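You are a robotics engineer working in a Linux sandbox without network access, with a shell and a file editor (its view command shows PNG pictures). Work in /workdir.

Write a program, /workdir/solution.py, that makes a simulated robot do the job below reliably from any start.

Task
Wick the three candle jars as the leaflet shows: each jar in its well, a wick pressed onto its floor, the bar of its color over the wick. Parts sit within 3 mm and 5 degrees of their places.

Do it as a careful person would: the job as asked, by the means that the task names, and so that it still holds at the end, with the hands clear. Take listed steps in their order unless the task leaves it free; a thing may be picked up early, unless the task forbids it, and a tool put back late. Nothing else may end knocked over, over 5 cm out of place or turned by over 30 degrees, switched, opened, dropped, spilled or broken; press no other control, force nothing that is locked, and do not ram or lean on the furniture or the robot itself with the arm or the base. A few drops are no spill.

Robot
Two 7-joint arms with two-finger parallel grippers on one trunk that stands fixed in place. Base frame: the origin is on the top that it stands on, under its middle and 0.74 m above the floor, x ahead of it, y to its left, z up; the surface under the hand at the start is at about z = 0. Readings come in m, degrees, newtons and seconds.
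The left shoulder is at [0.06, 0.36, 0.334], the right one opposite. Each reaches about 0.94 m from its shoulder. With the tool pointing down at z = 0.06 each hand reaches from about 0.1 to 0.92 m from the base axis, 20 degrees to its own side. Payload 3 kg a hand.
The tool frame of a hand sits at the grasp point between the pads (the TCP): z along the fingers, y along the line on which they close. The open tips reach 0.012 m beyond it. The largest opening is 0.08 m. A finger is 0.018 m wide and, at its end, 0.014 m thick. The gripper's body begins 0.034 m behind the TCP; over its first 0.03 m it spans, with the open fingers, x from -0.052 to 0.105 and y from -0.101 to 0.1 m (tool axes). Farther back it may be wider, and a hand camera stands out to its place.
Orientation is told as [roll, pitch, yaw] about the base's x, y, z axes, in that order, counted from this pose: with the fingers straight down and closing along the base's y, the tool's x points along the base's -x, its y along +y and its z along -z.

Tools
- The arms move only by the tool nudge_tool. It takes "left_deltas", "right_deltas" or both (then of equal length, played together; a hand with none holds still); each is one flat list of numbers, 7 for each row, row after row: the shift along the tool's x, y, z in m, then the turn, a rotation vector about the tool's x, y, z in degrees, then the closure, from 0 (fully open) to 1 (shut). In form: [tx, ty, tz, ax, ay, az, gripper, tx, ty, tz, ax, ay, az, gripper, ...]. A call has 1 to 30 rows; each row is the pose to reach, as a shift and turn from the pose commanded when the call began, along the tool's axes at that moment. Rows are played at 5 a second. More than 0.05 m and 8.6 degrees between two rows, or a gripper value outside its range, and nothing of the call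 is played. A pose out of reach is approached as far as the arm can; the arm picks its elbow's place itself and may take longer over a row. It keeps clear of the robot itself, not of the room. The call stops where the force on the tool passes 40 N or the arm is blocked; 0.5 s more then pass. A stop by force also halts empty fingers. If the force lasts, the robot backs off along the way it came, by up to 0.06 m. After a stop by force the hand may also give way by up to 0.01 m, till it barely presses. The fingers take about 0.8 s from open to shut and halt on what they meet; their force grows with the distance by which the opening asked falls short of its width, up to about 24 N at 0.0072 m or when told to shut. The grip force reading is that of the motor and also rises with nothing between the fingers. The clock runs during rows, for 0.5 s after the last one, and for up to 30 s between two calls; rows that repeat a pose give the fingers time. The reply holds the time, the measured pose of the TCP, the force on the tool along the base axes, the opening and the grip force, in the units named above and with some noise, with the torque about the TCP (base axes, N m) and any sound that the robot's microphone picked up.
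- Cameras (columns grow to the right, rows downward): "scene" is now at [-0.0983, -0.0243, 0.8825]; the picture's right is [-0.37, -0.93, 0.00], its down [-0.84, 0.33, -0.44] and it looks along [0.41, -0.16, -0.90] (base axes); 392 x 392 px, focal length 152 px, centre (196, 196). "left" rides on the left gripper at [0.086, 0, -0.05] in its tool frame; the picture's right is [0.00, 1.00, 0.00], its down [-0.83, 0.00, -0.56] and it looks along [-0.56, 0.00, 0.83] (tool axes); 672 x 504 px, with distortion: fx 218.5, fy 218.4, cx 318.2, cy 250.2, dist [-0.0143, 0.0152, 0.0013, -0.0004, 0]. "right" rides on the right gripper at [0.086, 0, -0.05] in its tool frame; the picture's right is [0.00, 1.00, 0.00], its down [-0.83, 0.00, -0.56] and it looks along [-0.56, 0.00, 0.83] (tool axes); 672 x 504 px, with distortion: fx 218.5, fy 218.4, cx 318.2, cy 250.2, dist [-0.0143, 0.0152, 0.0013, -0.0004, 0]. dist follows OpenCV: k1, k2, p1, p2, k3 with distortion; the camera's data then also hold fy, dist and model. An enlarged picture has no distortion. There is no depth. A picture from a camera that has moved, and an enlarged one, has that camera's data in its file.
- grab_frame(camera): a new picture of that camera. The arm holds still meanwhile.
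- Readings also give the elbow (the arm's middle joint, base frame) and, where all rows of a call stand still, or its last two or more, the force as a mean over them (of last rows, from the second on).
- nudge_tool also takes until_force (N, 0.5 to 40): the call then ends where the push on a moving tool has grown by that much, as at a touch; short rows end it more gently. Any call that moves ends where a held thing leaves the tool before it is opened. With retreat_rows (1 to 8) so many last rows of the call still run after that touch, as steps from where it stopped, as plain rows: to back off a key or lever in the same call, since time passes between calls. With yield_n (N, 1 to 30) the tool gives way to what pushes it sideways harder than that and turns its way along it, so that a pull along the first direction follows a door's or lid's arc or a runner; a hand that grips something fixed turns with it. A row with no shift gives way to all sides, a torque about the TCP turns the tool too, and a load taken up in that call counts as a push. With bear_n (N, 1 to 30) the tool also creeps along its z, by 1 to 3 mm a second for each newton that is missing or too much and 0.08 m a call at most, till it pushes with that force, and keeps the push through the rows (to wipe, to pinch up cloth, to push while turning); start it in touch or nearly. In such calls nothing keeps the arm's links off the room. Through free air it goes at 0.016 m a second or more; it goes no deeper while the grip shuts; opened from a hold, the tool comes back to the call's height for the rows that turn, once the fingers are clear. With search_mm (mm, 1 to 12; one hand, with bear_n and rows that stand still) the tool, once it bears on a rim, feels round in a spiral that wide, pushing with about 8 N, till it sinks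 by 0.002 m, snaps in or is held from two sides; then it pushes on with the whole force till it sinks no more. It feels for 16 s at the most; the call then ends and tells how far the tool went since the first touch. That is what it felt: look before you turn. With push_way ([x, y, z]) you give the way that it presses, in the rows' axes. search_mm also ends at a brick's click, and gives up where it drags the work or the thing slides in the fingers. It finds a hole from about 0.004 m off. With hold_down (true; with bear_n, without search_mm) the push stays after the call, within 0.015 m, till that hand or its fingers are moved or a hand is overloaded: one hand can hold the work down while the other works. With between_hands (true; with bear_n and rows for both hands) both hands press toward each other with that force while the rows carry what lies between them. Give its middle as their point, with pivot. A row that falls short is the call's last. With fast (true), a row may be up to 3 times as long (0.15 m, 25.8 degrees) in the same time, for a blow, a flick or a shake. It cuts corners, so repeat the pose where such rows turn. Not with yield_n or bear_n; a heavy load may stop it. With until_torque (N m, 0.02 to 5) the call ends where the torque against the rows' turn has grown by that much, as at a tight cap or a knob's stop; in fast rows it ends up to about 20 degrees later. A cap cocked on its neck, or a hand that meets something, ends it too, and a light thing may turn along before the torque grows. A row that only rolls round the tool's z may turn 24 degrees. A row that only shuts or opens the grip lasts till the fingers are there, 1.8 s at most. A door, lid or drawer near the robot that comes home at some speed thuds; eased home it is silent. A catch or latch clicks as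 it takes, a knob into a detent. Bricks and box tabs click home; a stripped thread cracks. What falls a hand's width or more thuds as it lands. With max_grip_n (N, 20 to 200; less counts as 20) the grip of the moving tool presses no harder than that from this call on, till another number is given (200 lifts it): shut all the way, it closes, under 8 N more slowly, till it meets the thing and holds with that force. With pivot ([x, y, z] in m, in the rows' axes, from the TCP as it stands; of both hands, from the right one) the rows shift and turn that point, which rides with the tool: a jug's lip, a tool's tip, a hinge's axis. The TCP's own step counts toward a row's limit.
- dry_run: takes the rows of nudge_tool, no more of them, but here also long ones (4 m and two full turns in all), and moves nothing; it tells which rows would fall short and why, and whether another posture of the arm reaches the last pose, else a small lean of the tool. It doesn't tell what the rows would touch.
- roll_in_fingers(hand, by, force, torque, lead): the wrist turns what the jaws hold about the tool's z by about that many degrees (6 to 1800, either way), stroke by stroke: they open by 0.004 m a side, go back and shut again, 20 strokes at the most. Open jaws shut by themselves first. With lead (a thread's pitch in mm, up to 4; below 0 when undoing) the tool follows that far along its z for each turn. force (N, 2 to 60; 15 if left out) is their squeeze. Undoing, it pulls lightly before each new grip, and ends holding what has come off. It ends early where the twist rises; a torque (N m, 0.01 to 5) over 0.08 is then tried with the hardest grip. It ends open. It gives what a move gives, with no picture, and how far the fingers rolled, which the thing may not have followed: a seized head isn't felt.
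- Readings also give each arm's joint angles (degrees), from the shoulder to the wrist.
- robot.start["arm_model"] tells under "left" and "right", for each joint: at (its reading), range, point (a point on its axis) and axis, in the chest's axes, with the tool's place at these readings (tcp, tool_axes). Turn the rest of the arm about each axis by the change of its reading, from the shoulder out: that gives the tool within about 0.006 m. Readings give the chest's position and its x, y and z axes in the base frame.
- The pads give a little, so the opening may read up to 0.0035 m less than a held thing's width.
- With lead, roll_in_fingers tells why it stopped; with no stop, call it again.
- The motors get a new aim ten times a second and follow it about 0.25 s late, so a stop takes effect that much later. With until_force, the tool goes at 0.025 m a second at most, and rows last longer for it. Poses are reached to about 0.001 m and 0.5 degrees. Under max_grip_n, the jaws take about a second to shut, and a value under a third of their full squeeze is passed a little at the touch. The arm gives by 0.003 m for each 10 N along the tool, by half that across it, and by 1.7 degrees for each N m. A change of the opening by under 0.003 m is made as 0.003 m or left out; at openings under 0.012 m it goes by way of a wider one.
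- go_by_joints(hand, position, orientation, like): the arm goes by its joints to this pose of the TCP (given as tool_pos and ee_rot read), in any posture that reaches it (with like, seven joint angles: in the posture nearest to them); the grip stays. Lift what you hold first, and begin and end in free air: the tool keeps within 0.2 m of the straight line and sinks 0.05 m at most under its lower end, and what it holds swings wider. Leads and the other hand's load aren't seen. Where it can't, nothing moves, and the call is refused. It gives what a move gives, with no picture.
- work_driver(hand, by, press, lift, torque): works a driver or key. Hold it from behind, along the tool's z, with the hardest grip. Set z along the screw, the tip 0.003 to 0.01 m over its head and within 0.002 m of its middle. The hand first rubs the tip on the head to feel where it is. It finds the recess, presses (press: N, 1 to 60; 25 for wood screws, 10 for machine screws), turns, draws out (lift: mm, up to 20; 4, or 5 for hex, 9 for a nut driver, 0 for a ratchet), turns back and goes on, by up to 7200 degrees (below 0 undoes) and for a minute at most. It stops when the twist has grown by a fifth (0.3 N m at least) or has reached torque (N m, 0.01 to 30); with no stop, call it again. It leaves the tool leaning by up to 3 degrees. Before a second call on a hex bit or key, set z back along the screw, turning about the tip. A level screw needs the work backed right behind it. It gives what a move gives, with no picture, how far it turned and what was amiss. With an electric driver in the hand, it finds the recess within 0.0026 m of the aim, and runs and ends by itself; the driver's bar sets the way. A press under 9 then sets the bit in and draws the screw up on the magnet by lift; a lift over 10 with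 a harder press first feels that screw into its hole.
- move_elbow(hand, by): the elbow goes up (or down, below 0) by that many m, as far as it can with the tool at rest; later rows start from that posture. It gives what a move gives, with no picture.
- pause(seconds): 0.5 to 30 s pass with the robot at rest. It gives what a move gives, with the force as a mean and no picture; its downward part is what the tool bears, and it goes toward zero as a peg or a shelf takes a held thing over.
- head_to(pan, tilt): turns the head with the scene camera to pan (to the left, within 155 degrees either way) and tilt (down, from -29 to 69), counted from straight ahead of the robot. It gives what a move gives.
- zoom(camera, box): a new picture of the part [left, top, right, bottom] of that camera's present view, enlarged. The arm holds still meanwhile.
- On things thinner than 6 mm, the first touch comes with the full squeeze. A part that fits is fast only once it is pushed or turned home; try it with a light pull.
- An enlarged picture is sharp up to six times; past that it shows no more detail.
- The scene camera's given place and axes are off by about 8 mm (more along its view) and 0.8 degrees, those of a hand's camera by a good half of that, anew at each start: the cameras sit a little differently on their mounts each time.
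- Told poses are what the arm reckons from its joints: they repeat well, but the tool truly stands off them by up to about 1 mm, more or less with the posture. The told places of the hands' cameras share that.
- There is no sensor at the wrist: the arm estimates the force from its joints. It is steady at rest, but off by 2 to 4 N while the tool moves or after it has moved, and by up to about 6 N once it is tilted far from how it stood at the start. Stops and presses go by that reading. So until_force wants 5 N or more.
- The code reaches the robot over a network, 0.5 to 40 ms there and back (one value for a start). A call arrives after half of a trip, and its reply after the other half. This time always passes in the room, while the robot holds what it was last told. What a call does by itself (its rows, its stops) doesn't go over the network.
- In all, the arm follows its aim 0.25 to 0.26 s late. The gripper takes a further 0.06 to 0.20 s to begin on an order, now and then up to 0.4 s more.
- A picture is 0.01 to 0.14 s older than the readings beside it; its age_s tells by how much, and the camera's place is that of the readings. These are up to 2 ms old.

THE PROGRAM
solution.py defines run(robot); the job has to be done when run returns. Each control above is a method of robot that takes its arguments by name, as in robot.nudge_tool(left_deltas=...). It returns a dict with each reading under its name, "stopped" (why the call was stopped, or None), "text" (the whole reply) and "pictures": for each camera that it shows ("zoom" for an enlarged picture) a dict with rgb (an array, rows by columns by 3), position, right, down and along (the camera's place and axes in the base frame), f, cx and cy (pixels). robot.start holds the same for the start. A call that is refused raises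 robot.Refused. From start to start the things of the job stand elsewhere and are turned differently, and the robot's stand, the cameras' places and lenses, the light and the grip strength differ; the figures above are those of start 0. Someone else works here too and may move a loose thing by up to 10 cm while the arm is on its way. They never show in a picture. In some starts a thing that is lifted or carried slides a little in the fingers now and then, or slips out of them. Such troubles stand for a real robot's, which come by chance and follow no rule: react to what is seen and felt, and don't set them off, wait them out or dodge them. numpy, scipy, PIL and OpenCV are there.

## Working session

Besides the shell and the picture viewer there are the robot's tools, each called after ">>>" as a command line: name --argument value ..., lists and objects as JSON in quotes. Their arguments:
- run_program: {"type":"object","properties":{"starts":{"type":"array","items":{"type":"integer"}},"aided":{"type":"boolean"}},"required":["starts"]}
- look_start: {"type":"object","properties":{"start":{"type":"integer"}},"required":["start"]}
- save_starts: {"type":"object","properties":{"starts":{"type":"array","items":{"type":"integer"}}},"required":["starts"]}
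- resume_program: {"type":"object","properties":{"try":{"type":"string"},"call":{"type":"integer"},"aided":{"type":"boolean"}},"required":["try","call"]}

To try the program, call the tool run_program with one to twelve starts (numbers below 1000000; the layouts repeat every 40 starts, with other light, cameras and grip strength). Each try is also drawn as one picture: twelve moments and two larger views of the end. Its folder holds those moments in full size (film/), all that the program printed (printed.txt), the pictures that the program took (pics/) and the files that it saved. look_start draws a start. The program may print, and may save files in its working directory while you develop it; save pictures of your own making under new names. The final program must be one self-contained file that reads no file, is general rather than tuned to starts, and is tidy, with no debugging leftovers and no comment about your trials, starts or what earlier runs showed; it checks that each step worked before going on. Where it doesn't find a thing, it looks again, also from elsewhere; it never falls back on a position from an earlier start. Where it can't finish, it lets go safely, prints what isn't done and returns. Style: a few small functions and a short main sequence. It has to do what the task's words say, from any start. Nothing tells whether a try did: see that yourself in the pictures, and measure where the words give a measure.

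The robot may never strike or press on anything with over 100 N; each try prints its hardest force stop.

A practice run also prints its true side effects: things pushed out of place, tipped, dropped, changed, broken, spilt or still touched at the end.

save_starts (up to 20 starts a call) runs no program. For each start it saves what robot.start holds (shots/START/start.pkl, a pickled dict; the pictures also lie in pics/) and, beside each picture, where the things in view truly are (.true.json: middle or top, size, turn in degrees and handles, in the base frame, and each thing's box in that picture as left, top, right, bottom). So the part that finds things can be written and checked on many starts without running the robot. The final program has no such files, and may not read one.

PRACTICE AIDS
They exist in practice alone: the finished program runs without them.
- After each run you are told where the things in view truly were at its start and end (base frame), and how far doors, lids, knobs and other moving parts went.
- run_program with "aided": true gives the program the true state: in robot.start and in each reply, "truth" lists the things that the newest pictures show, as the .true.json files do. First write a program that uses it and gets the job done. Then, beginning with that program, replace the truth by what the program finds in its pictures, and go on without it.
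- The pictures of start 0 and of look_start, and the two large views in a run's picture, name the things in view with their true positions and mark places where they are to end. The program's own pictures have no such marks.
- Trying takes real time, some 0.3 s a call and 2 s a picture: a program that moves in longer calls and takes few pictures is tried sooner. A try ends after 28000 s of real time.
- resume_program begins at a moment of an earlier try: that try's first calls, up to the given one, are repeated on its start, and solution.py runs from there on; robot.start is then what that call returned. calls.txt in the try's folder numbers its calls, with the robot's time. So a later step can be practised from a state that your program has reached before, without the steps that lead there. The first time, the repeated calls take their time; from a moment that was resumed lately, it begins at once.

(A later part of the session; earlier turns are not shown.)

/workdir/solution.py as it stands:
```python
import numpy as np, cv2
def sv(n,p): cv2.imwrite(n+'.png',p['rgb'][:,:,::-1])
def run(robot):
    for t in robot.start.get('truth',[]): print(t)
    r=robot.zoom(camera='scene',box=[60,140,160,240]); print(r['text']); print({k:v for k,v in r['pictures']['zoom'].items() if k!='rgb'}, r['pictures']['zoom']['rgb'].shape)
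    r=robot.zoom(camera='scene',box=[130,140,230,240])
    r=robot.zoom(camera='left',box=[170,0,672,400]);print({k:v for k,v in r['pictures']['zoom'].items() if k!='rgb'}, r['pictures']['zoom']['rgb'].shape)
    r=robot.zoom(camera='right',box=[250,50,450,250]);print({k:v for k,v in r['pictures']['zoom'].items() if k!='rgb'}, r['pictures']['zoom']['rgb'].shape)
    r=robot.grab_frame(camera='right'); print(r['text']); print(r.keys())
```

>>> run_program --starts '[7]' --aided true

```text
start 7: the program ran to its end; ended at 0 s after 5 calls; force stops 0; side effects: none; picture: runs/004_start7/film.png
truly, at the start (base frame, m): orange candle jar middle [0.248, -0.099, 0.023], turned -118.0 degrees; orange centering bar middle [0.48, -0.232, 0.008], turned -112.0 degrees; green candle jar middle [0.158, 0.034, 0.029], turned -87.0 degrees; green centering bar middle [0.378, -0.555, 0.008], turned 167.0 degrees; blue candle jar middle [0.025, -0.166, 0.035], turned -77.0 degrees; blue centering bar middle [0.358, -0.157, 0.008], turned 88.0 degrees; wick middle [0.537, -0.446, 0.052], turned -18.0 degrees; wick middle [0.589, -0.463, 0.052], turned -18.0 degrees; wick middle [0.642, -0.48, 0.052], turned -18.0 degrees; leaflet middle [0.493, 0.038, 0.133], turned -31.0 degrees; wick holder middle [0.589, -0.463, 0.007], turned -18.0 degrees
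truly, at the end (base frame, m): orange candle jar middle [0.248, -0.099, 0.023], turned -118.0 degrees; orange centering bar middle [0.48, -0.232, 0.008], turned -112.0 degrees; green candle jar middle [0.158, 0.034, 0.029], turned -87.0 degrees; green centering bar middle [0.378, -0.555, 0.008], turned 167.0 degrees; blue candle jar middle [0.025, -0.166, 0.035], turned -77.0 degrees; blue centering bar middle [0.358, -0.157, 0.008], turned 88.0 degrees; wick middle [0.537, -0.446, 0.052], turned -18.0 degrees; wick middle [0.589, -0.463, 0.052], turned -18.0 degrees; wick middle [0.642, -0.48, 0.052], turned -18.0 degrees; leaflet middle [0.493, 0.038, 0.133], turned -31.0 degrees; wick holder middle [0.589, -0.463, 0.007], turned -18.0 degrees
{'name': 'orange candle jar', 'centre': [0.248, -0.099, 0.023], 'size': [0.045, 0.045, 0.046], 'yaw': -118.0, 'tilt': 0, 'foot_top_z': [0.0, 0.046]}
{'name': 'orange centering bar', 'centre': [0.48, -0.232, 0.008], 'size': [0.058, 0.02, 0.015], 'yaw': -112.0, 'tilt': 0, 'foot_top_z': [0.0, 0.015]}
{'name': 'green candle jar', 'centre': [0.158, 0.034, 0.029], 'size': [0.051, 0.051, 0.058], 'yaw': -87.0, 'tilt': 0, 'foot_top_z': [0.0, 0.058]}
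{'name': 'green centering bar', 'centre': [0.378, -0.555, 0.008], 'size': [0.064, 0.02, 0.015], 'yaw': 167.0, 'tilt': 0, 'foot_top_z': [0.0, 0.015]}
{'name': 'blue candle jar', 'centre': [0.025, -0.166, 0.035], 'size': [0.057, 0.057, 0.07], 'yaw': -77.0, 'tilt': 0, 'foot_top_z': [0.0, 0.07]}
{'name': 'blue centering bar', 'centre': [0.358, -0.157, 0.008], 'size': [0.07, 0.02, 0.015], 'yaw': 88.0, 'tilt': 0, 'foot_top_z': [0.0, 0.015]}
{'name': 'wick', 'centre': [0.537, -0.446, 0.052], 'size': [0.02, 0.02, 0.092], 'yaw': -18.0, 'tilt': 0, 'foot_top_z': [0.006, 0.098]}
{'name': 'wick', 'centre': [0.589, -0.463, 0.052], 'size': [0.02, 0.02, 0.092], 'yaw': -18.0, 'tilt': 0, 'foot_top_z': [0.006, 0.098]}
{'name': 'wick', 'centre': [0.642, -0.48, 0.052], 'size': [0.02, 0.02, 0.092], 'yaw': -18.0, 'tilt': 0, 'foot_top_z': [0.006, 0.098]}
{'name': 'leaflet', 'centre': [0.493, 0.038, 0.133], 'size': [0.42, 0.193, 0.265], 'yaw': -31.0, 'tilt': 0, 'foot_top_z': [0.0, 0.265]}
{'name': 'wick holder', 'centre': [0.589, -0.463, 0.007], 'size': [0.17, 0.05, 0.014], 'yaw': -18.0, 'tilt': 0, 'foot_top_z': [0.0, 0.014]}
3.92 times; it has an f, cx and cy of its own
{'position': array([-0.1055, -0.0474,  0.8878]), 'right': array([-0.6572, -0.7537,  0.    ]), 'down': array([-0.6509,  0.5676, -0.5042]), 'along': array([ 0.38  , -0.3314, -0.8636]), 'f': 631.8, 'cx': 533.1, 'cy': 219.5, 'age_s': 0.025} (392, 392, 3)
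{'position': array([ 0.4444, -0.0897,  0.3502]), 'right': array([-3.e-04,  1.e+00,  1.e-04]), 'down': array([8.271e-01, 2.000e-04, 5.621e-01]), 'along': array([ 5.621e-01,  3.000e-04, -8.271e-01]), 'f': 277.4, 'cx': 240.4, 'cy': 315.2, 'age_s': 0.028} (506, 672, 3)
{'position': array([ 0.348 , -0.4608,  0.319 ]), 'right': array([1.8e-03, 1.0e+00, 8.0e-04]), 'down': array([ 0.8269, -0.0019,  0.5623]), 'along': array([ 5.623e-01, -3.000e-04, -8.269e-01]), 'f': 549.6, 'cx': 255.4, 'cy': 506.1, 'age_s': 0.032} (506, 672, 3)
taken
dict_keys(['stopped', 'text', 'taken', 'truth', 'pictures'])
```

```bash
cd /workdir; ls -R runs/004_start7; cat runs/004_start7/calls.txt; python3 - <<'E'
from PIL import Image
import glob
fs=sorted(glob.glob('/workdir/runs/004_start7/pics/*zoom*.png'))
print(fs)
W=Image.new('RGB',(1568,784+506))
W.paste(Image.open(fs[0]).resize((784,784),Image.LANCZOS),(0,0))
W.paste(Image.open(fs[1]).resize((784,784),Image.LANCZOS),(784,0))
W.paste(Image.open(fs[2]),(0,784));W.paste(Image.open(fs[3]),(784,784))
W.save('/workdir/v.png')
E
```

```text
runs/004_start7:
calls.txt
film
film.png
pics
printed.txt
solution.py

runs/004_start7/film:
00_0s.png
01_0s.png
02_0s.png
03_0s.png
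04_0s.png
05_0s.png
06_0s.png
07_0s.png
08_0s.png
09_0s.png
10_0s.png
11_0s.png

runs/004_start7/pics:
000_left.json
000_left.png
000_right.json
000_right.png
000_scene.json
000_scene.png
001_zoom.json
001_zoom.png
002_zoom.json
002_zoom.png
003_zoom.json
003_zoom.png
004_zoom.json
004_zoom.png
005_right.json
005_right.png
1 0.1 s zoom
2 0.1 s zoom
3 0.1 s zoom
4 0.2 s zoom
5 0.2 s grab_frame
['/workdir/runs/004_start7/pics/001_zoom.png', '/workdir/runs/004_start7/pics/002_zoom.png', '/workdir/runs/004_start7/pics/003_zoom.png', '/workdir/runs/004_start7/pics/004_zoom.png']
```

View /workdir/v.png

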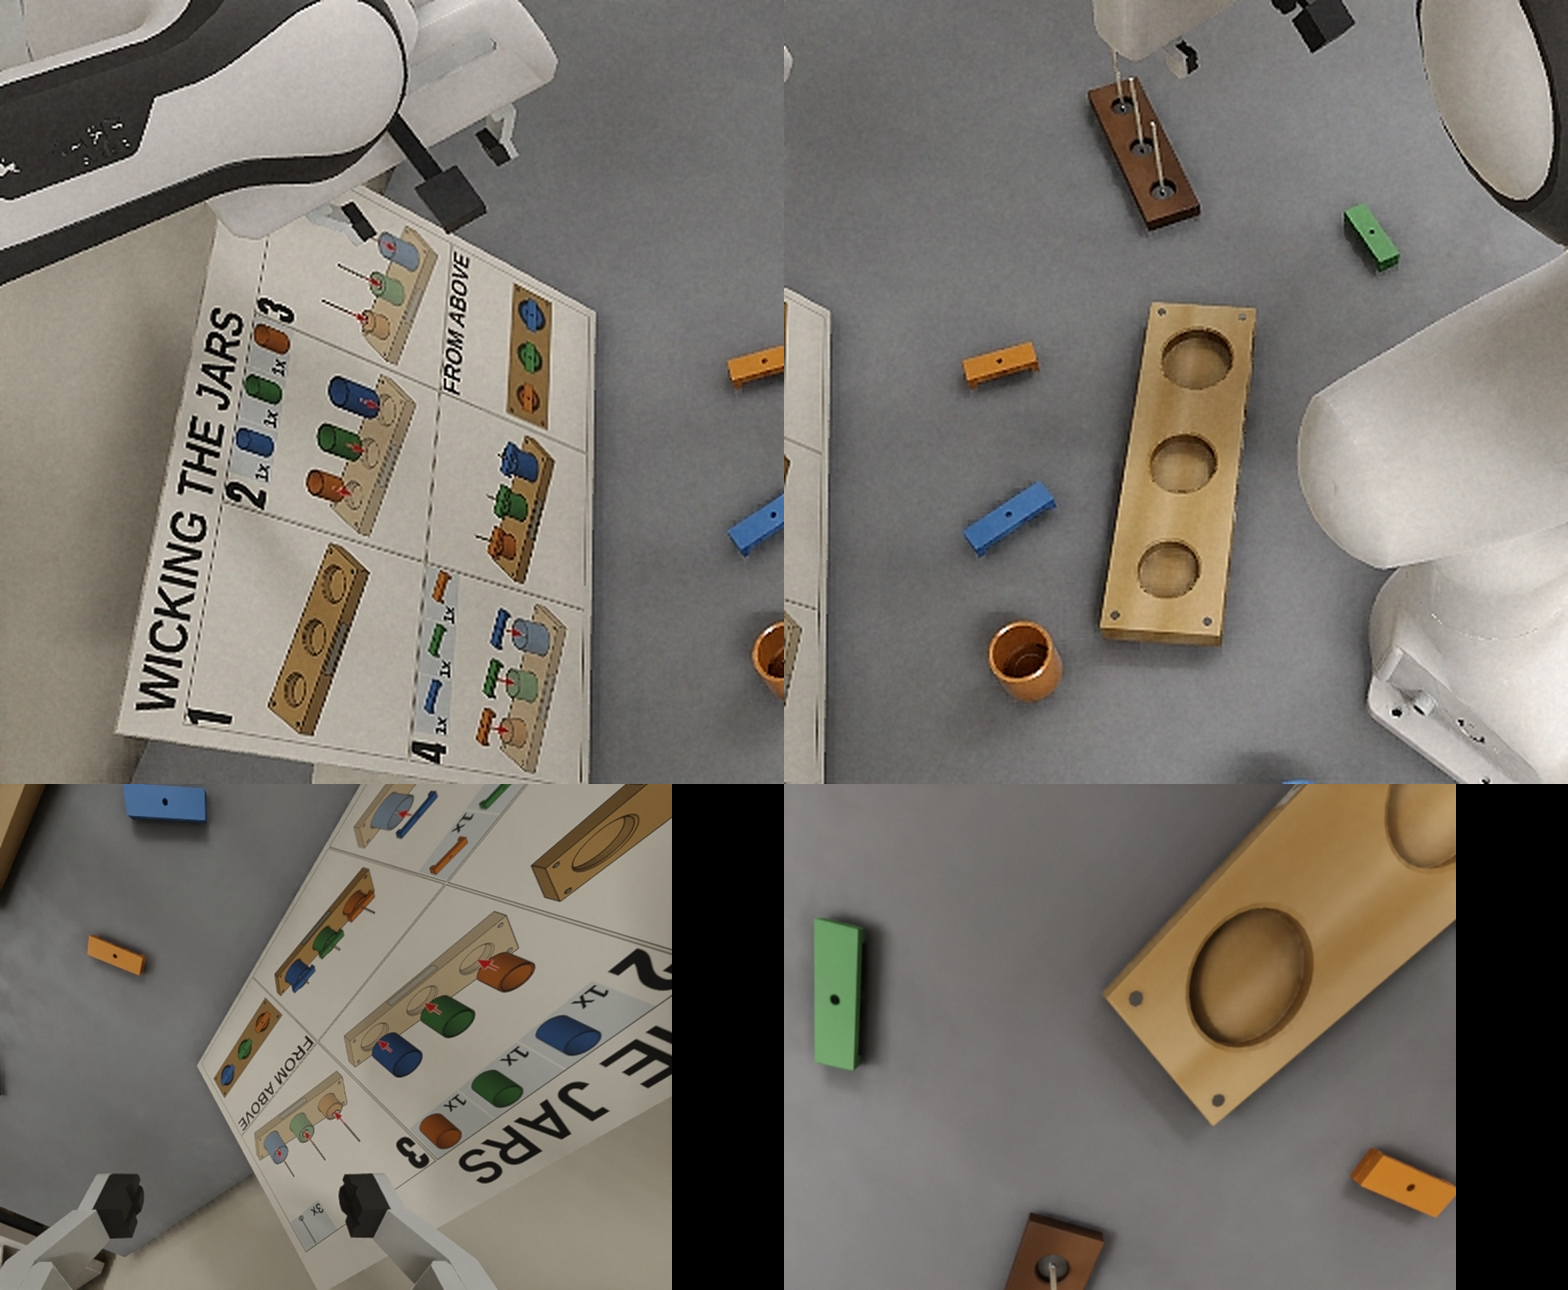

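```bash
cd /workdir; cat > devlib.py <<'E'
import numpy as np, cv2, pickle
from scipy.spatial.transform import Rotation as Rot
R0=np.diag([-1.,1,-1])
def rot(r,p,y): return Rot.from_euler('xyz',[r,p,y],degrees=True).as_matrix()@R0
class Arm:
    def __init__(s,robot,side):
        s.r=robot; s.side=side; s.read(robot.start); s.g=max(0,1-s.w/0.08) if s.w>0.07 else 1.0
    def read(s,d):
        s.last=d; s.p=np.array(d[s.side+'_tool_pos']); s.R=rot(*d[s.side+'_ee_rot']); s.w=d[s.side+'_grip_width']; s.F=np.array(d[s.side+'_wrist_force'])
    def rows(s,p,R,g,step=0.04,astep=8):
        t=s.R.T@(np.array(p)-s.p); a=Rot.from_matrix(s.R.T@R).as_rotvec(degrees=True)
        n=int(max(1,np.ceil(np.linalg.norm(t)/step),np.ceil(np.linalg.norm(a)/astep)))
        return [[*(t*k/n),*(a*k/n),g] for k in range(1,n+1)]
    def go(s,p=None,R=None,g=None,step=0.04,**kw):
        p=s.p if p is None else p; R=s.R if R is None else R
        if g is not None: s.g=g
        while True:
            rows=s.rows(p,R,s.g,step)
            d=s.r.nudge_tool(**{s.side+'_deltas':[float(x) for r in rows[:30] for x in r]},**kw); s.read(d)
            if len(rows)<=30 or d['stopped']: break
        print('go',np.round(p,4),'->',s.p,d[s.side+'_ee_rot'],'w',s.w,'F',s.F,d['stopped'],'t',d['time_s'],list(d.get('pictures',{})))
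        return d
    def zoom(s,box): return s.r.zoom(camera=s.side,box=box)['pictures']['zoom']
def thing(robot,name): return [t for t in robot.start['truth'] if t['name']==name]
E
cat > exp.py <<'E'
def run(robot):
    L=Arm(robot,'left'); Rr=Arm(robot,'right')
    lf=thing(robot,'leaflet')[0]; c=np.array(lf['centre']); a=np.radians(lf['yaw'])
    n=np.array([np.sin(a),-np.cos(a),0])
    d=Rr.go([0.42,-0.46,0.3]); print(d['text'])
    L.go([0.5,0.2,0.45])
    yaw=lf['yaw']+90
    Rr.go(c+n*0.2+[0,0,0.17],rot(0,-20,yaw))
    robot.grab_frame(camera='right')
    for b in ([170,80,500,330],[170,80,335,205],[335,80,500,205],[170,205,335,330],[335,205,500,330]): Rr.zoom(b)
    b=thing(robot,'green centering bar')[0]
    Rr.go([0.4,-0.4,0.25],rot(0,0,0))
    Rr.go(np.array(b['centre'])+[0,0,0.05],rot(0,0,b['yaw']-180))
    robot.grab_frame(camera='right'); Rr.zoom([240,200,400,320])
    Rr.go(np.array(b['centre'])+[0,0,0.05],rot(0,0,b['yaw']-180-90))
    robot.grab_frame(camera='right'); Rr.zoom([240,200,400,320])
    w=thing(robot,'wick')[0]
    Rr.go(Rr.p+[0,0,0.1])
    Rr.go(np.array(w['centre'])+[0,0,0.075],rot(0,0,0))
    robot.grab_frame(camera='right'); Rr.zoom([240,170,400,290]); Rr.zoom([240,260,400,380])
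E
cat devlib.py exp.py > solution.py
cat > mont.py <<'E'
import sys,glob
from PIL import Image, ImageDraw
def mont(fs,cols=3,w=672,h=506,out='/workdir/v.png'):
    rows=(len(fs)+cols-1)//cols
    W=Image.new('RGB',(w*cols,h*rows))
    for i,f in enumerate(fs):
        im=Image.open(f).convert('RGB'); k=min(w/im.width,h/im.height); im=im.resize((int(im.width*k),int(im.height*k)),Image.LANCZOS)
        ImageDraw.Draw(im).text((3,3),'/'.join(f.split('/')[-3:]),fill=(255,255,0))
        W.paste(im,((i%cols)*w,(i//cols)*h))
    W.save(out)
if __name__=='__main__':
    cols=int(sys.argv[1]); w=int(sys.argv[2]); mont(sys.argv[3:],cols,w,w*506//672)
E
```

```text
(no output)
```

>>> run_program --starts '[7]' --aided true

```text
start 7: the program ran to its end; ended at 18 s after 21 calls; force stops 0; side effects: none; picture: runs/005_start7/film.png
truly, at the start (base frame, m): orange candle jar middle [0.248, -0.099, 0.023], turned -118.0 degrees; orange centering bar middle [0.48, -0.232, 0.008], turned -112.0 degrees; green candle jar middle [0.158, 0.034, 0.029], turned -87.0 degrees; green centering bar middle [0.378, -0.555, 0.008], turned 167.0 degrees; blue candle jar middle [0.025, -0.166, 0.035], turned -77.0 degrees; blue centering bar middle [0.358, -0.157, 0.008], turned 88.0 degrees; wick middle [0.537, -0.446, 0.052], turned -18.0 degrees; wick middle [0.589, -0.463, 0.052], turned -18.0 degrees; wick middle [0.642, -0.48, 0.052], turned -18.0 degrees; leaflet middle [0.493, 0.038, 0.133], turned -31.0 degrees; wick holder middle [0.589, -0.463, 0.007], turned -18.0 degrees
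truly, at the end (base frame, m): orange candle jar middle [0.248, -0.099, 0.023], turned -118.0 degrees; orange centering bar middle [0.48, -0.232, 0.008], turned -112.0 degrees; green candle jar middle [0.158, 0.034, 0.029], turned -87.0 degrees; green centering bar middle [0.378, -0.555, 0.008], turned 167.0 degrees; blue candle jar middle [0.025, -0.166, 0.035], turned -77.0 degrees; blue centering bar middle [0.358, -0.157, 0.008], turned 88.0 degrees; wick middle [0.537, -0.446, 0.052], turned -18.0 degrees; wick middle [0.589, -0.463, 0.052], turned -18.0 degrees; wick middle [0.642, -0.48, 0.052], turned -18.0 degrees; wick holder middle [0.589, -0.463, 0.007], turned -18.0 degrees; leaflet middle [0.493, 0.038, 0.133], turned -31.0 degrees
go [ 0.42 -0.46  0.3 ] -> [ 0.4191 -0.4596  0.3   ] [0.0, -0.1, 0.0] w 0.0799 F [ 0.3  0.5 -0.4] None t 0.8 []
time_s: 0.8
left_tool_pos: [0.5274, -0.0906, 0.3038]
left_ee_rot: [0.0, 0.0, 0.1]
left_wrist_force: [-0.3, 0.1, -0.2]
left_wrist_torque: [-0.01, -0.05, 0.0]
left_grip_width: 0.0799
left_grasp_force: 0.2
left_joint angles: [1.1, 27.4, 51.0, 96.6, -22.8, 67.1, 58.1]
left_elbow: [0.2509, 0.2922, 0.5908]
right_tool_pos: [0.4191, -0.4596, 0.3]
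right_ee_rot: [0.0, -0.1, 0.0]
right_wrist_force: [0.3, 0.5, -0.4]
right_wrist_torque: [0.05, -0.12, 0.08]
right_grip_width: 0.0799
right_grasp_force: 0.1
right_joint angles: [-17.2, -29.0, 1.6, 152.6, 1.0, 56.4, -16.3]
right_elbow: [-0.017, -0.334, 0.65]
right joints allow a turn about the tool's z of: [180.0, -240.0]
chest position: [-0.0002, -0.0001, 0.3339]
chest axes: [[1.0, 0.0001, 0.0], [-0.0001, 1.0, 0.0], [0.0, 0.0, 1.0]]
head pan, tilt: [-41.1, 59.7]
go [0.5  0.2  0.45] -> [0.499  0.2004 0.4503] [-0.1, 0.0, 0.0] w 0.0799 F [-0.4  0.3 -0.9] None t 3.2 []
go [ 0.39   -0.1334  0.303 ] -> [ 0.3906 -0.134   0.3032] [-0.1, -20.0, 59.1] w 0.0799 F [-0.6  1.8  0.6] None t 5.7 []
go [ 0.4  -0.4   0.25] -> [ 0.3995 -0.4006  0.2498] [0.4, 0.2, -0.1] w 0.0799 F [-0.5  0.6 -0.6] None t 8.2 []
go [ 0.378 -0.555  0.058] -> [ 0.378  -0.555   0.0589] [-0.1, -0.1, -12.7] w 0.0799 F [-0.2 -0.9  0. ] None t 10.2 []
go [ 0.378 -0.555  0.058] -> [ 0.378  -0.5559  0.0577] [0.3, -0.2, -103.5] w 0.0799 F [0.8 0.  0.5] None t 13.1 []
go [ 0.378  -0.5559  0.1577] -> [ 0.3779 -0.5557  0.1583] [0.0, -0.4, -103.3] w 0.0799 F [-0.6  1.3 -1.7] None t 14.3 []
go [ 0.537 -0.446  0.127] -> [ 0.538  -0.4459  0.1272] [0.0, 0.2, 0.0] w 0.0799 F [ 0.6  0.5 -0.7] None t 17.5 []
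```

```bash
cd /workdir; ls runs/005_start7/pics/*.png; python3 mont.py 3 672 $(ls runs/005_start7/pics/*.png | sed -n 4,9p); cp v.png v1.png; python3 mont.py 3 672 $(ls runs/005_start7/pics/*.png | sed -n 10,20p)
```

```text
runs/005_start7/pics/000_left.png
runs/005_start7/pics/000_right.png
runs/005_start7/pics/000_scene.png
runs/005_start7/pics/005_right.png
runs/005_start7/pics/006_zoom.png
runs/005_start7/pics/007_zoom.png
runs/005_start7/pics/008_zoom.png
runs/005_start7/pics/009_zoom.png
runs/005_start7/pics/010_zoom.png
runs/005_start7/pics/013_right.png
runs/005_start7/pics/014_zoom.png
runs/005_start7/pics/017_right.png
runs/005_start7/pics/018_zoom.png
runs/005_start7/pics/021_right.png
runs/005_start7/pics/022_zoom.png
runs/005_start7/pics/023_zoom.png
```

View /workdir/v1.png

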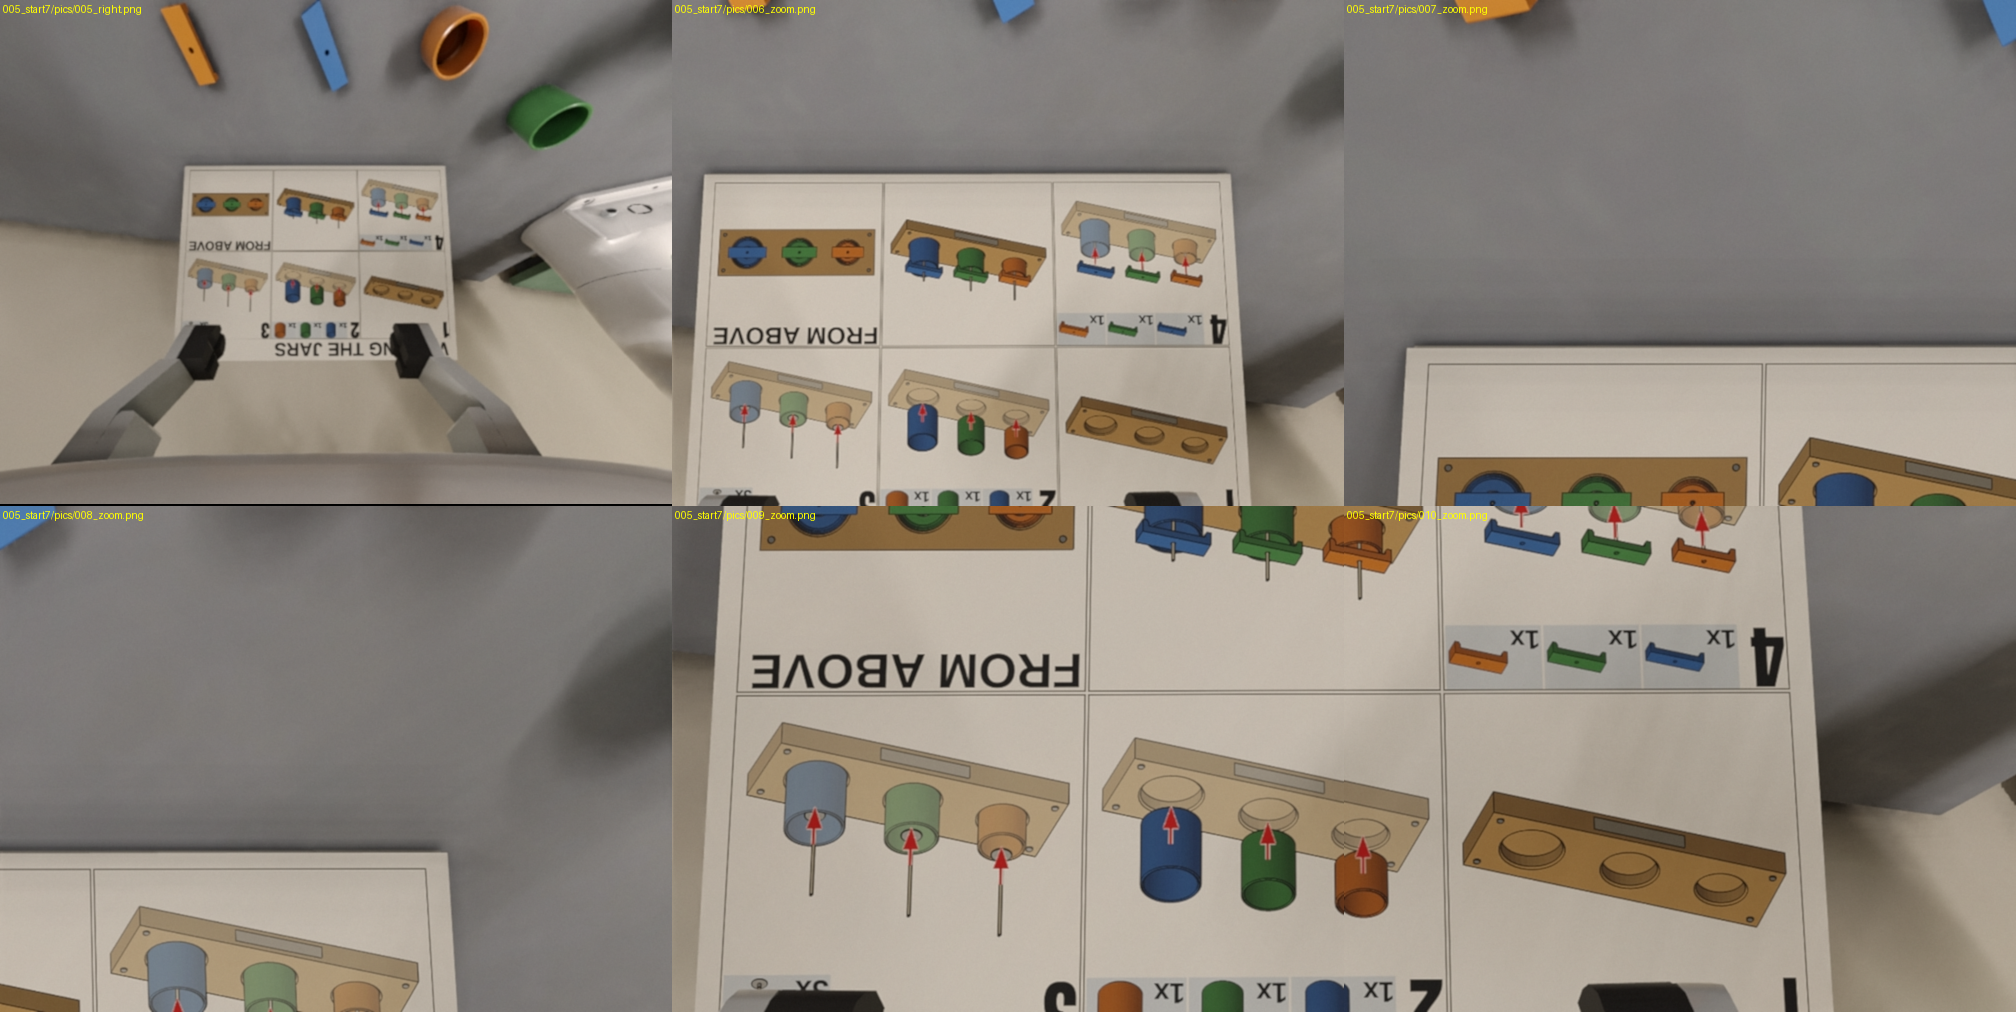

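View /workdir/v.png

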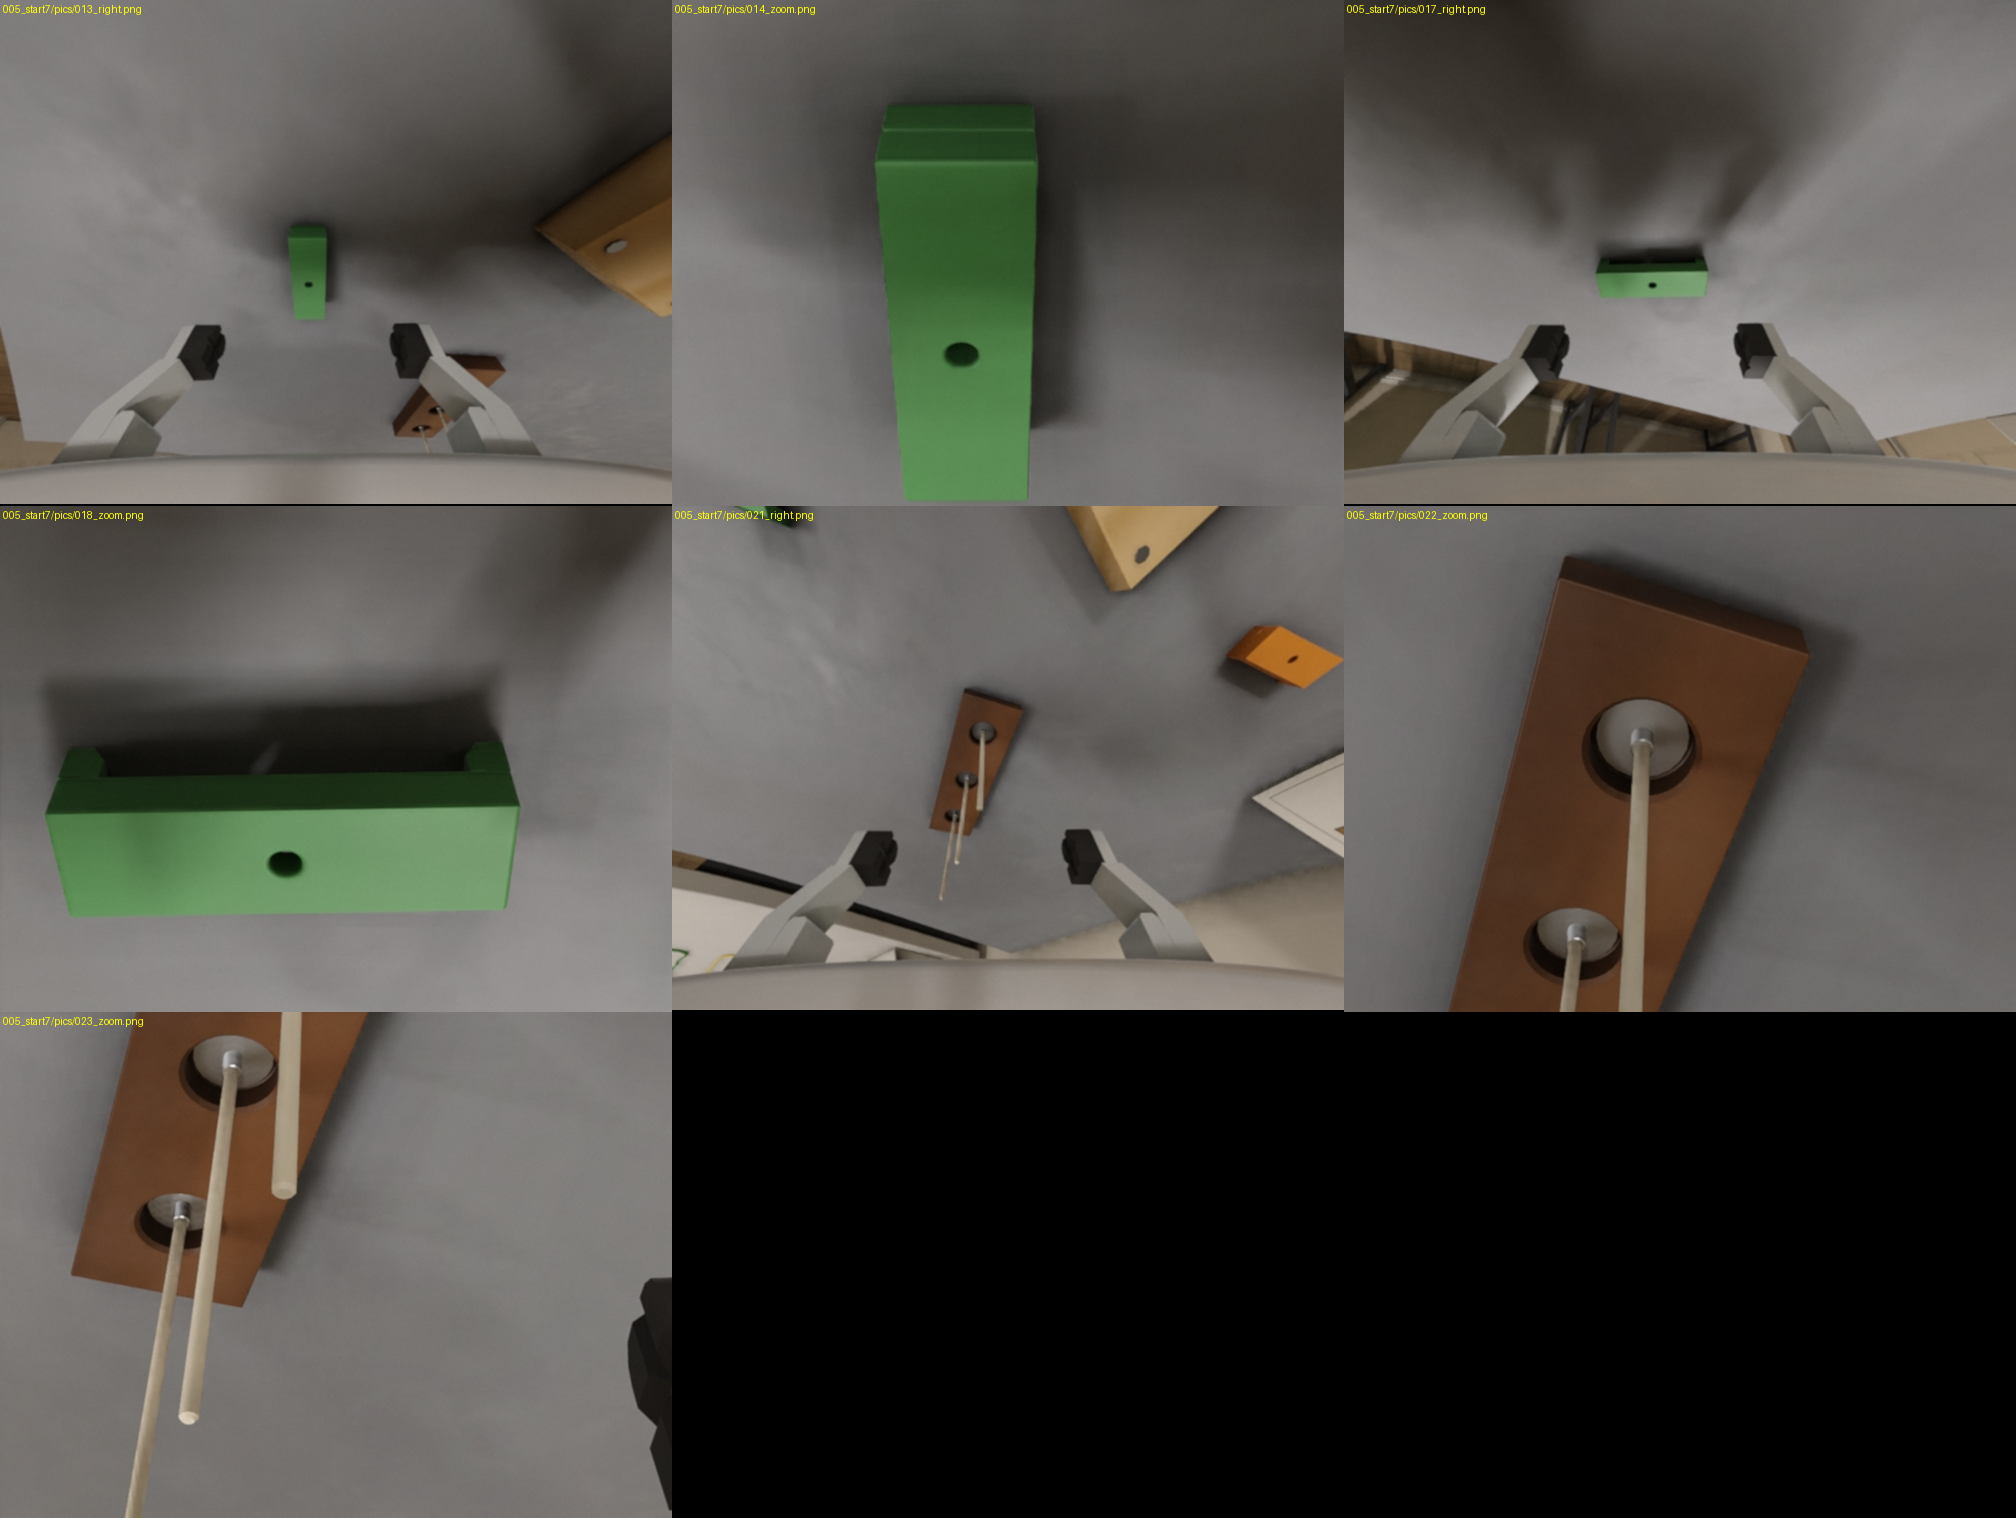

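```bash
cd /workdir; cat runs/004_start7/pics/002_zoom.json; python3 - <<'E'
import json,numpy as np
c=json.load(open('/workdir/runs/004_start7/pics/002_zoom.json'))
P=[]
for u,v in [(1152,303),(1257,308),(1222,635),(1100,628),(1196,358),(1183,463),(1168,568)]:
    u=(u-784)/2; v=v/2
    d=np.array(c['along'])+np.array(c['right'])*(u-c['cx'])/c['f']+np.array(c['down'])*(v-c['cy'])/c['f']
    p=np.array(c['position']); q=p+d*(0.025-p[2])/d[2]; print(q); P.append(q)
P=np.array(P); print(np.linalg.norm(P[0]-P[1]),np.linalg.norm(P[1]-P[2]),np.degrees(np.arctan2(*(P[4]-P[6])[[1,0]])))
E
cat > exp.py <<'E'
def run(robot):
    L=Arm(robot,'left'); Rr=Arm(robot,'right')
    L.go([0.45,0.2,0.45])
    b=thing(robot,'green centering bar')[0]; c=np.array(b['centre'])
    Rr.go(c+[0,0,0.1],rot(0,0,b['yaw']-180))
    Rr.go(c+[0,0,0.008])
    robot.grab_frame(camera='right')
    Rr.go(g=1,max_grip_n=20); print(Rr.last['text'])
    Rr.go(c+[0,0,0.1])
    robot.grab_frame(camera='right'); Rr.zoom([230,270,400,440])
    Rr.go([0.45,-0.25,0.45],rot(0,0,0))
    Rr.go([0.45,-0.25,0.45],rot(80,0,0))
    L.go([0.45,0.0,0.45],rot(-80,0,0))
    L.go([0.45,-0.19,0.45],rot(-80,0,0))
    robot.grab_frame(camera='left'); L.zoom([230,190,400,320])
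    L.go([0.52,-0.19,0.45],rot(-80,0,0))
    robot.grab_frame(camera='left'); L.zoom([230,100,400,230])
    L.go([0.45,-0.17,0.5],rot(-20,0,0))
    robot.grab_frame(camera='left')
    L.go([0.45,0.2,0.45],rot(0,0,0))
    Rr.go([0.45,-0.25,0.45],rot(0,0,0))
    Rr.go(c+[0,0,0.1],rot(0,0,b['yaw']-180))
    Rr.go(c+[0,0,0.0085]); Rr.go(g=0)
    Rr.go(c+[0,0,0.2])
    w=thing(robot,'wick')[0]; c=np.array(w['centre'])
    Rr.go(c+[0,0,0.1],rot(0,0,w['yaw']))
    Rr.go(c+[0,0,0.04]); Rr.go(g=1); print(Rr.last['text'])
    Rr.go(c+[0,0,0.15]);
    robot.grab_frame(camera='right'); Rr.zoom([220,220,420,400])
    Rr.go([0.45,-0.33,0.45],rot(0,0,0))
    Rr.go([0.45,-0.33,0.45],rot(80,0,0))
    L.go([0.45,0.0,0.45],rot(-80,0,0))
    L.go([0.45,-0.19,0.45],rot(-80,0,0))
    robot.grab_frame(camera='left'); L.zoom([260,190,380,290])
E
cat devlib.py exp.py > solution.py
```

```text
{"position": [-0.1055, -0.0474, 0.8878], "right": [-0.6572, -0.7537, 0.0], "down": [-0.6509, 0.5676, -0.5042], "along": [0.38, -0.3314, -0.8636], "f": 631.8, "cx": 258.7, "cy": 219.5, "age_s": 0.045}[ 0.45712388 -0.3708194   0.025     ]
[ 0.3949262  -0.43423831  0.025     ]
[ 0.18796083 -0.22695628  0.025     ]
[ 0.25044917 -0.1635164   0.025     ]
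[ 0.38911263 -0.36387848  0.025     ]
[ 0.31861659 -0.29442642  0.025     ]
[ 0.25555671 -0.23020933  0.025     ]
0.08882853699831444 0.2929172378197241 -45.024277765023434
```

>>> run_program --starts '[7]' --aided true

```text
start 7: the program ran to its end; ended at 51 s after 37 calls; force stops 0; side effects: pour wick is still touched; picture: runs/006_start7/film.png
truly, at the start (base frame, m): orange candle jar middle [0.248, -0.099, 0.023], turned -118.0 degrees; orange centering bar middle [0.48, -0.232, 0.008], turned -112.0 degrees; green candle jar middle [0.158, 0.034, 0.029], turned -87.0 degrees; green centering bar middle [0.378, -0.555, 0.008], turned 167.0 degrees; blue candle jar middle [0.025, -0.166, 0.035], turned -77.0 degrees; blue centering bar middle [0.358, -0.157, 0.008], turned 88.0 degrees; wick middle [0.537, -0.446, 0.052], turned -18.0 degrees; wick middle [0.589, -0.463, 0.052], turned -18.0 degrees; wick middle [0.642, -0.48, 0.052], turned -18.0 degrees; leaflet middle [0.493, 0.038, 0.133], turned -31.0 degrees; wick holder middle [0.589, -0.463, 0.007], turned -18.0 degrees
truly, at the end (base frame, m): orange candle jar middle [0.248, -0.099, 0.023], turned -118.0 degrees; orange centering bar middle [0.48, -0.232, 0.008], turned -112.0 degrees; green candle jar middle [0.158, 0.034, 0.029], turned -87.0 degrees; green centering bar middle [0.378, -0.553, 0.008], turned 167.0 degrees; blue candle jar middle [0.025, -0.166, 0.035], turned -77.0 degrees; blue centering bar middle [0.358, -0.157, 0.008], turned 88.0 degrees; wick middle [0.451, -0.291, 0.443], turned 0.0 degrees; wick middle [0.589, -0.463, 0.052], turned -18.0 degrees; wick middle [0.642, -0.48, 0.052], turned -18.0 degrees; leaflet middle [0.493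, 0.038, 0.133], turned -31.0 degrees
 t 22.7 []
go [0.45 0.2  0.45] -> [0.4498 0.199  0.4489] [-0.2, 0.1, -0.1] w 0.0799 F [-0.4  1.3 -1.5] None t 25.4 []
go [ 0.45 -0.25  0.45] -> [ 0.4497 -0.2496  0.45  ] [0.0, 0.1, 0.2] w 0.0198 F [1.  0.4 0.1] None t 28.1 []
go [ 0.378 -0.555  0.108] -> [ 0.3778 -0.5554  0.1077] [-0.2, -0.2, -12.9] w 0.0198 F [-0.9  0.6 -0.5] None t 31.0 []
go [ 0.378  -0.555   0.0165] -> [ 0.3782 -0.5546  0.0169] [0.0, -0.1, -12.9] w 0.0198 F [-0.2  1.2  0.1] None t 32.2 []
go [ 0.3782 -0.5546  0.0169] -> [ 0.3784 -0.5541  0.0168] [0.0, -0.1, -12.9] w 0.0799 F [0.  0.7 1. ] None t 33.5 []
go [ 0.378 -0.555  0.208] -> [ 0.3781 -0.5554  0.2082] [-0.1, -0.2, -12.9] w 0.0799 F [-0.3  1.4 -0.1] None t 35.0 []
go [ 0.537 -0.446  0.152] -> [ 0.5367 -0.4457  0.1517] [0.1, 0.0, -18.0] w 0.0799 F [0.3 0.2 0.1] None t 36.9 []
go [ 0.537 -0.446  0.092] -> [ 0.537  -0.4464  0.092 ] [0.1, 0.2, -17.9] w 0.0799 F [-0.9  0.5  0. ] None t 37.8 []
go [ 0.537  -0.4464  0.092 ] -> [ 0.5369 -0.4464  0.0919] [0.1, 0.2, -17.9] w 0.0027 F [-0.9  0.4  0.1] None t 41.2 []
time_s: 41.2
left_tool_pos: [0.4496, 0.1991, 0.4488]
left_ee_rot: [-0.2, 0.1, -0.1]
left_wrist_force: [0.8, 0.8, -0.6]
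left_mean force: [0.83, 0.79, -0.68]
left_wrist_torque: [-0.17, 0.16, 0.0]
left_grip_width: 0.0799
left_grasp_force: 0.0
left_joint angles: [10.5, -25.5, 9.8, 127.1, 4.5, 78.2, 18.3]
left_elbow: [-0.0041, 0.3581, 0.654]
right_tool_pos: [0.5369, -0.4464, 0.0919]
right_ee_rot: [0.1, 0.2, -17.9]
right_wrist_force: [-0.9, 0.4, 0.1]
right_mean force: [-0.87, 0.38, 0.03]
right_wrist_torque: [0.28, 0.15, 0.03]
right_grip_width: 0.0027
right_grasp_force: 17.0
right_joint angles: [-12.5, 15.7, 2.0, 140.2, -1.0, 24.2, 8.3]
right_elbow: [0.222, -0.3932, 0.6161]
right joints allow a turn about the tool's z of: [150.0, -260.0]
chest position: [-0.0002, -0.0001, 0.3339]
chest axes: [[1.0, 0.0, 0.0], [0.0, 1.0, 0.0], [0.0, 0.0, 1.0]]
head pan, tilt: [-41.1, 59.7]
go [ 0.537 -0.446  0.202] -> [ 0.5368 -0.4459  0.2024] [0.1, 0.2, -17.9] w 0.0027 F [ 0.1 -0.1 -1.6] None t 42.4 []
go [ 0.45 -0.33  0.45] -> [ 0.4497 -0.3295  0.4496] [-0.1, 0.1, -0.4] w 0.0027 F [ 0.4 -0.4  0.9] None t 44.6 []
go [ 0.45 -0.33  0.45] -> [ 0.4507 -0.33    0.4505] [80.1, -0.4, 0.1] w 0.0027 F [-1.3  1.3  0.2] None t 47.3 []
go [0.45 0.   0.45] -> [ 4.500e-01 -2.000e-04  4.505e-01] [-79.9, 0.1, 0.0] w 0.0799 F [-1.5  2.2 -2.9] None t 49.8 []
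go [ 0.45 -0.19  0.45] -> [ 0.4502 -0.1895  0.4501] [-79.9, -0.1, 0.0] w 0.0799 F [-1.5  2.2 -2.9] None t 51.3 []
```

```bash
cd /workdir; sed -n 1,32p runs/006_start7/printed.txt | grep -E "^go|grasp|grip"; python3 mont.py 3 640 $(ls runs/006_start7/pics/*.png | sed -n 4,20p)
```

```text
go [0.45 0.2  0.45] -> [0.4491 0.2001 0.4496] [-0.3, -0.1, 0.0] w 0.0799 F [-0.3  0.5 -2.3] None t 2.4 []
go [ 0.378 -0.555  0.108] -> [ 0.3773 -0.5556  0.1084] [0.3, 0.2, -12.9] w 0.0799 F [0.4 0.5 0.5] None t 3.9 []
go [ 0.378 -0.555  0.016] -> [ 0.3792 -0.5554  0.0157] [0.2, 0.2, -12.9] w 0.0799 F [ 1.   0.7 -0.1] None t 5.0 []
go [ 0.3792 -0.5554  0.0157] -> [ 0.3788 -0.5551  0.0155] [0.2, 0.2, -12.9] w 0.0198 F [0.5 1.  0.1] None t 8.3 []
left_grip_width: 0.0799
left_grasp_force: 0.1
right_grip_width: 0.0198
right_grasp_force: 17.2
go [ 0.378 -0.555  0.108] -> [ 0.3769 -0.5546  0.1079] [0.2, 0.2, -12.9] w 0.0198 F [ 0.3 -0.1  0.2] None t 9.4 []
go [ 0.45 -0.25  0.45] -> [ 0.4509 -0.2484  0.4493] [-0.3, 0.0, -0.3] w 0.0198 F [-0.7 -0.5 -0.4] None t 12.4 []
go [ 0.45 -0.25  0.45] -> [ 0.4502 -0.2509  0.45  ] [80.1, -0.2, -0.1] w 0.0198 F [-1.8  0.6  0.2] None t 15.2 []
go [0.45 0.   0.45] -> [ 0.4506 -0.0006  0.4495] [-79.7, 0.3, 0.2] w 0.0799 F [ 0.1  1.1 -4.2] None t 17.8 []
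go [ 0.45 -0.19  0.45] -> [ 0.4496 -0.19    0.4499] [-80.1, -0.3, -0.2] w 0.0799 F [ 0.  -0.9 -3.1] None t 19.5 []
```

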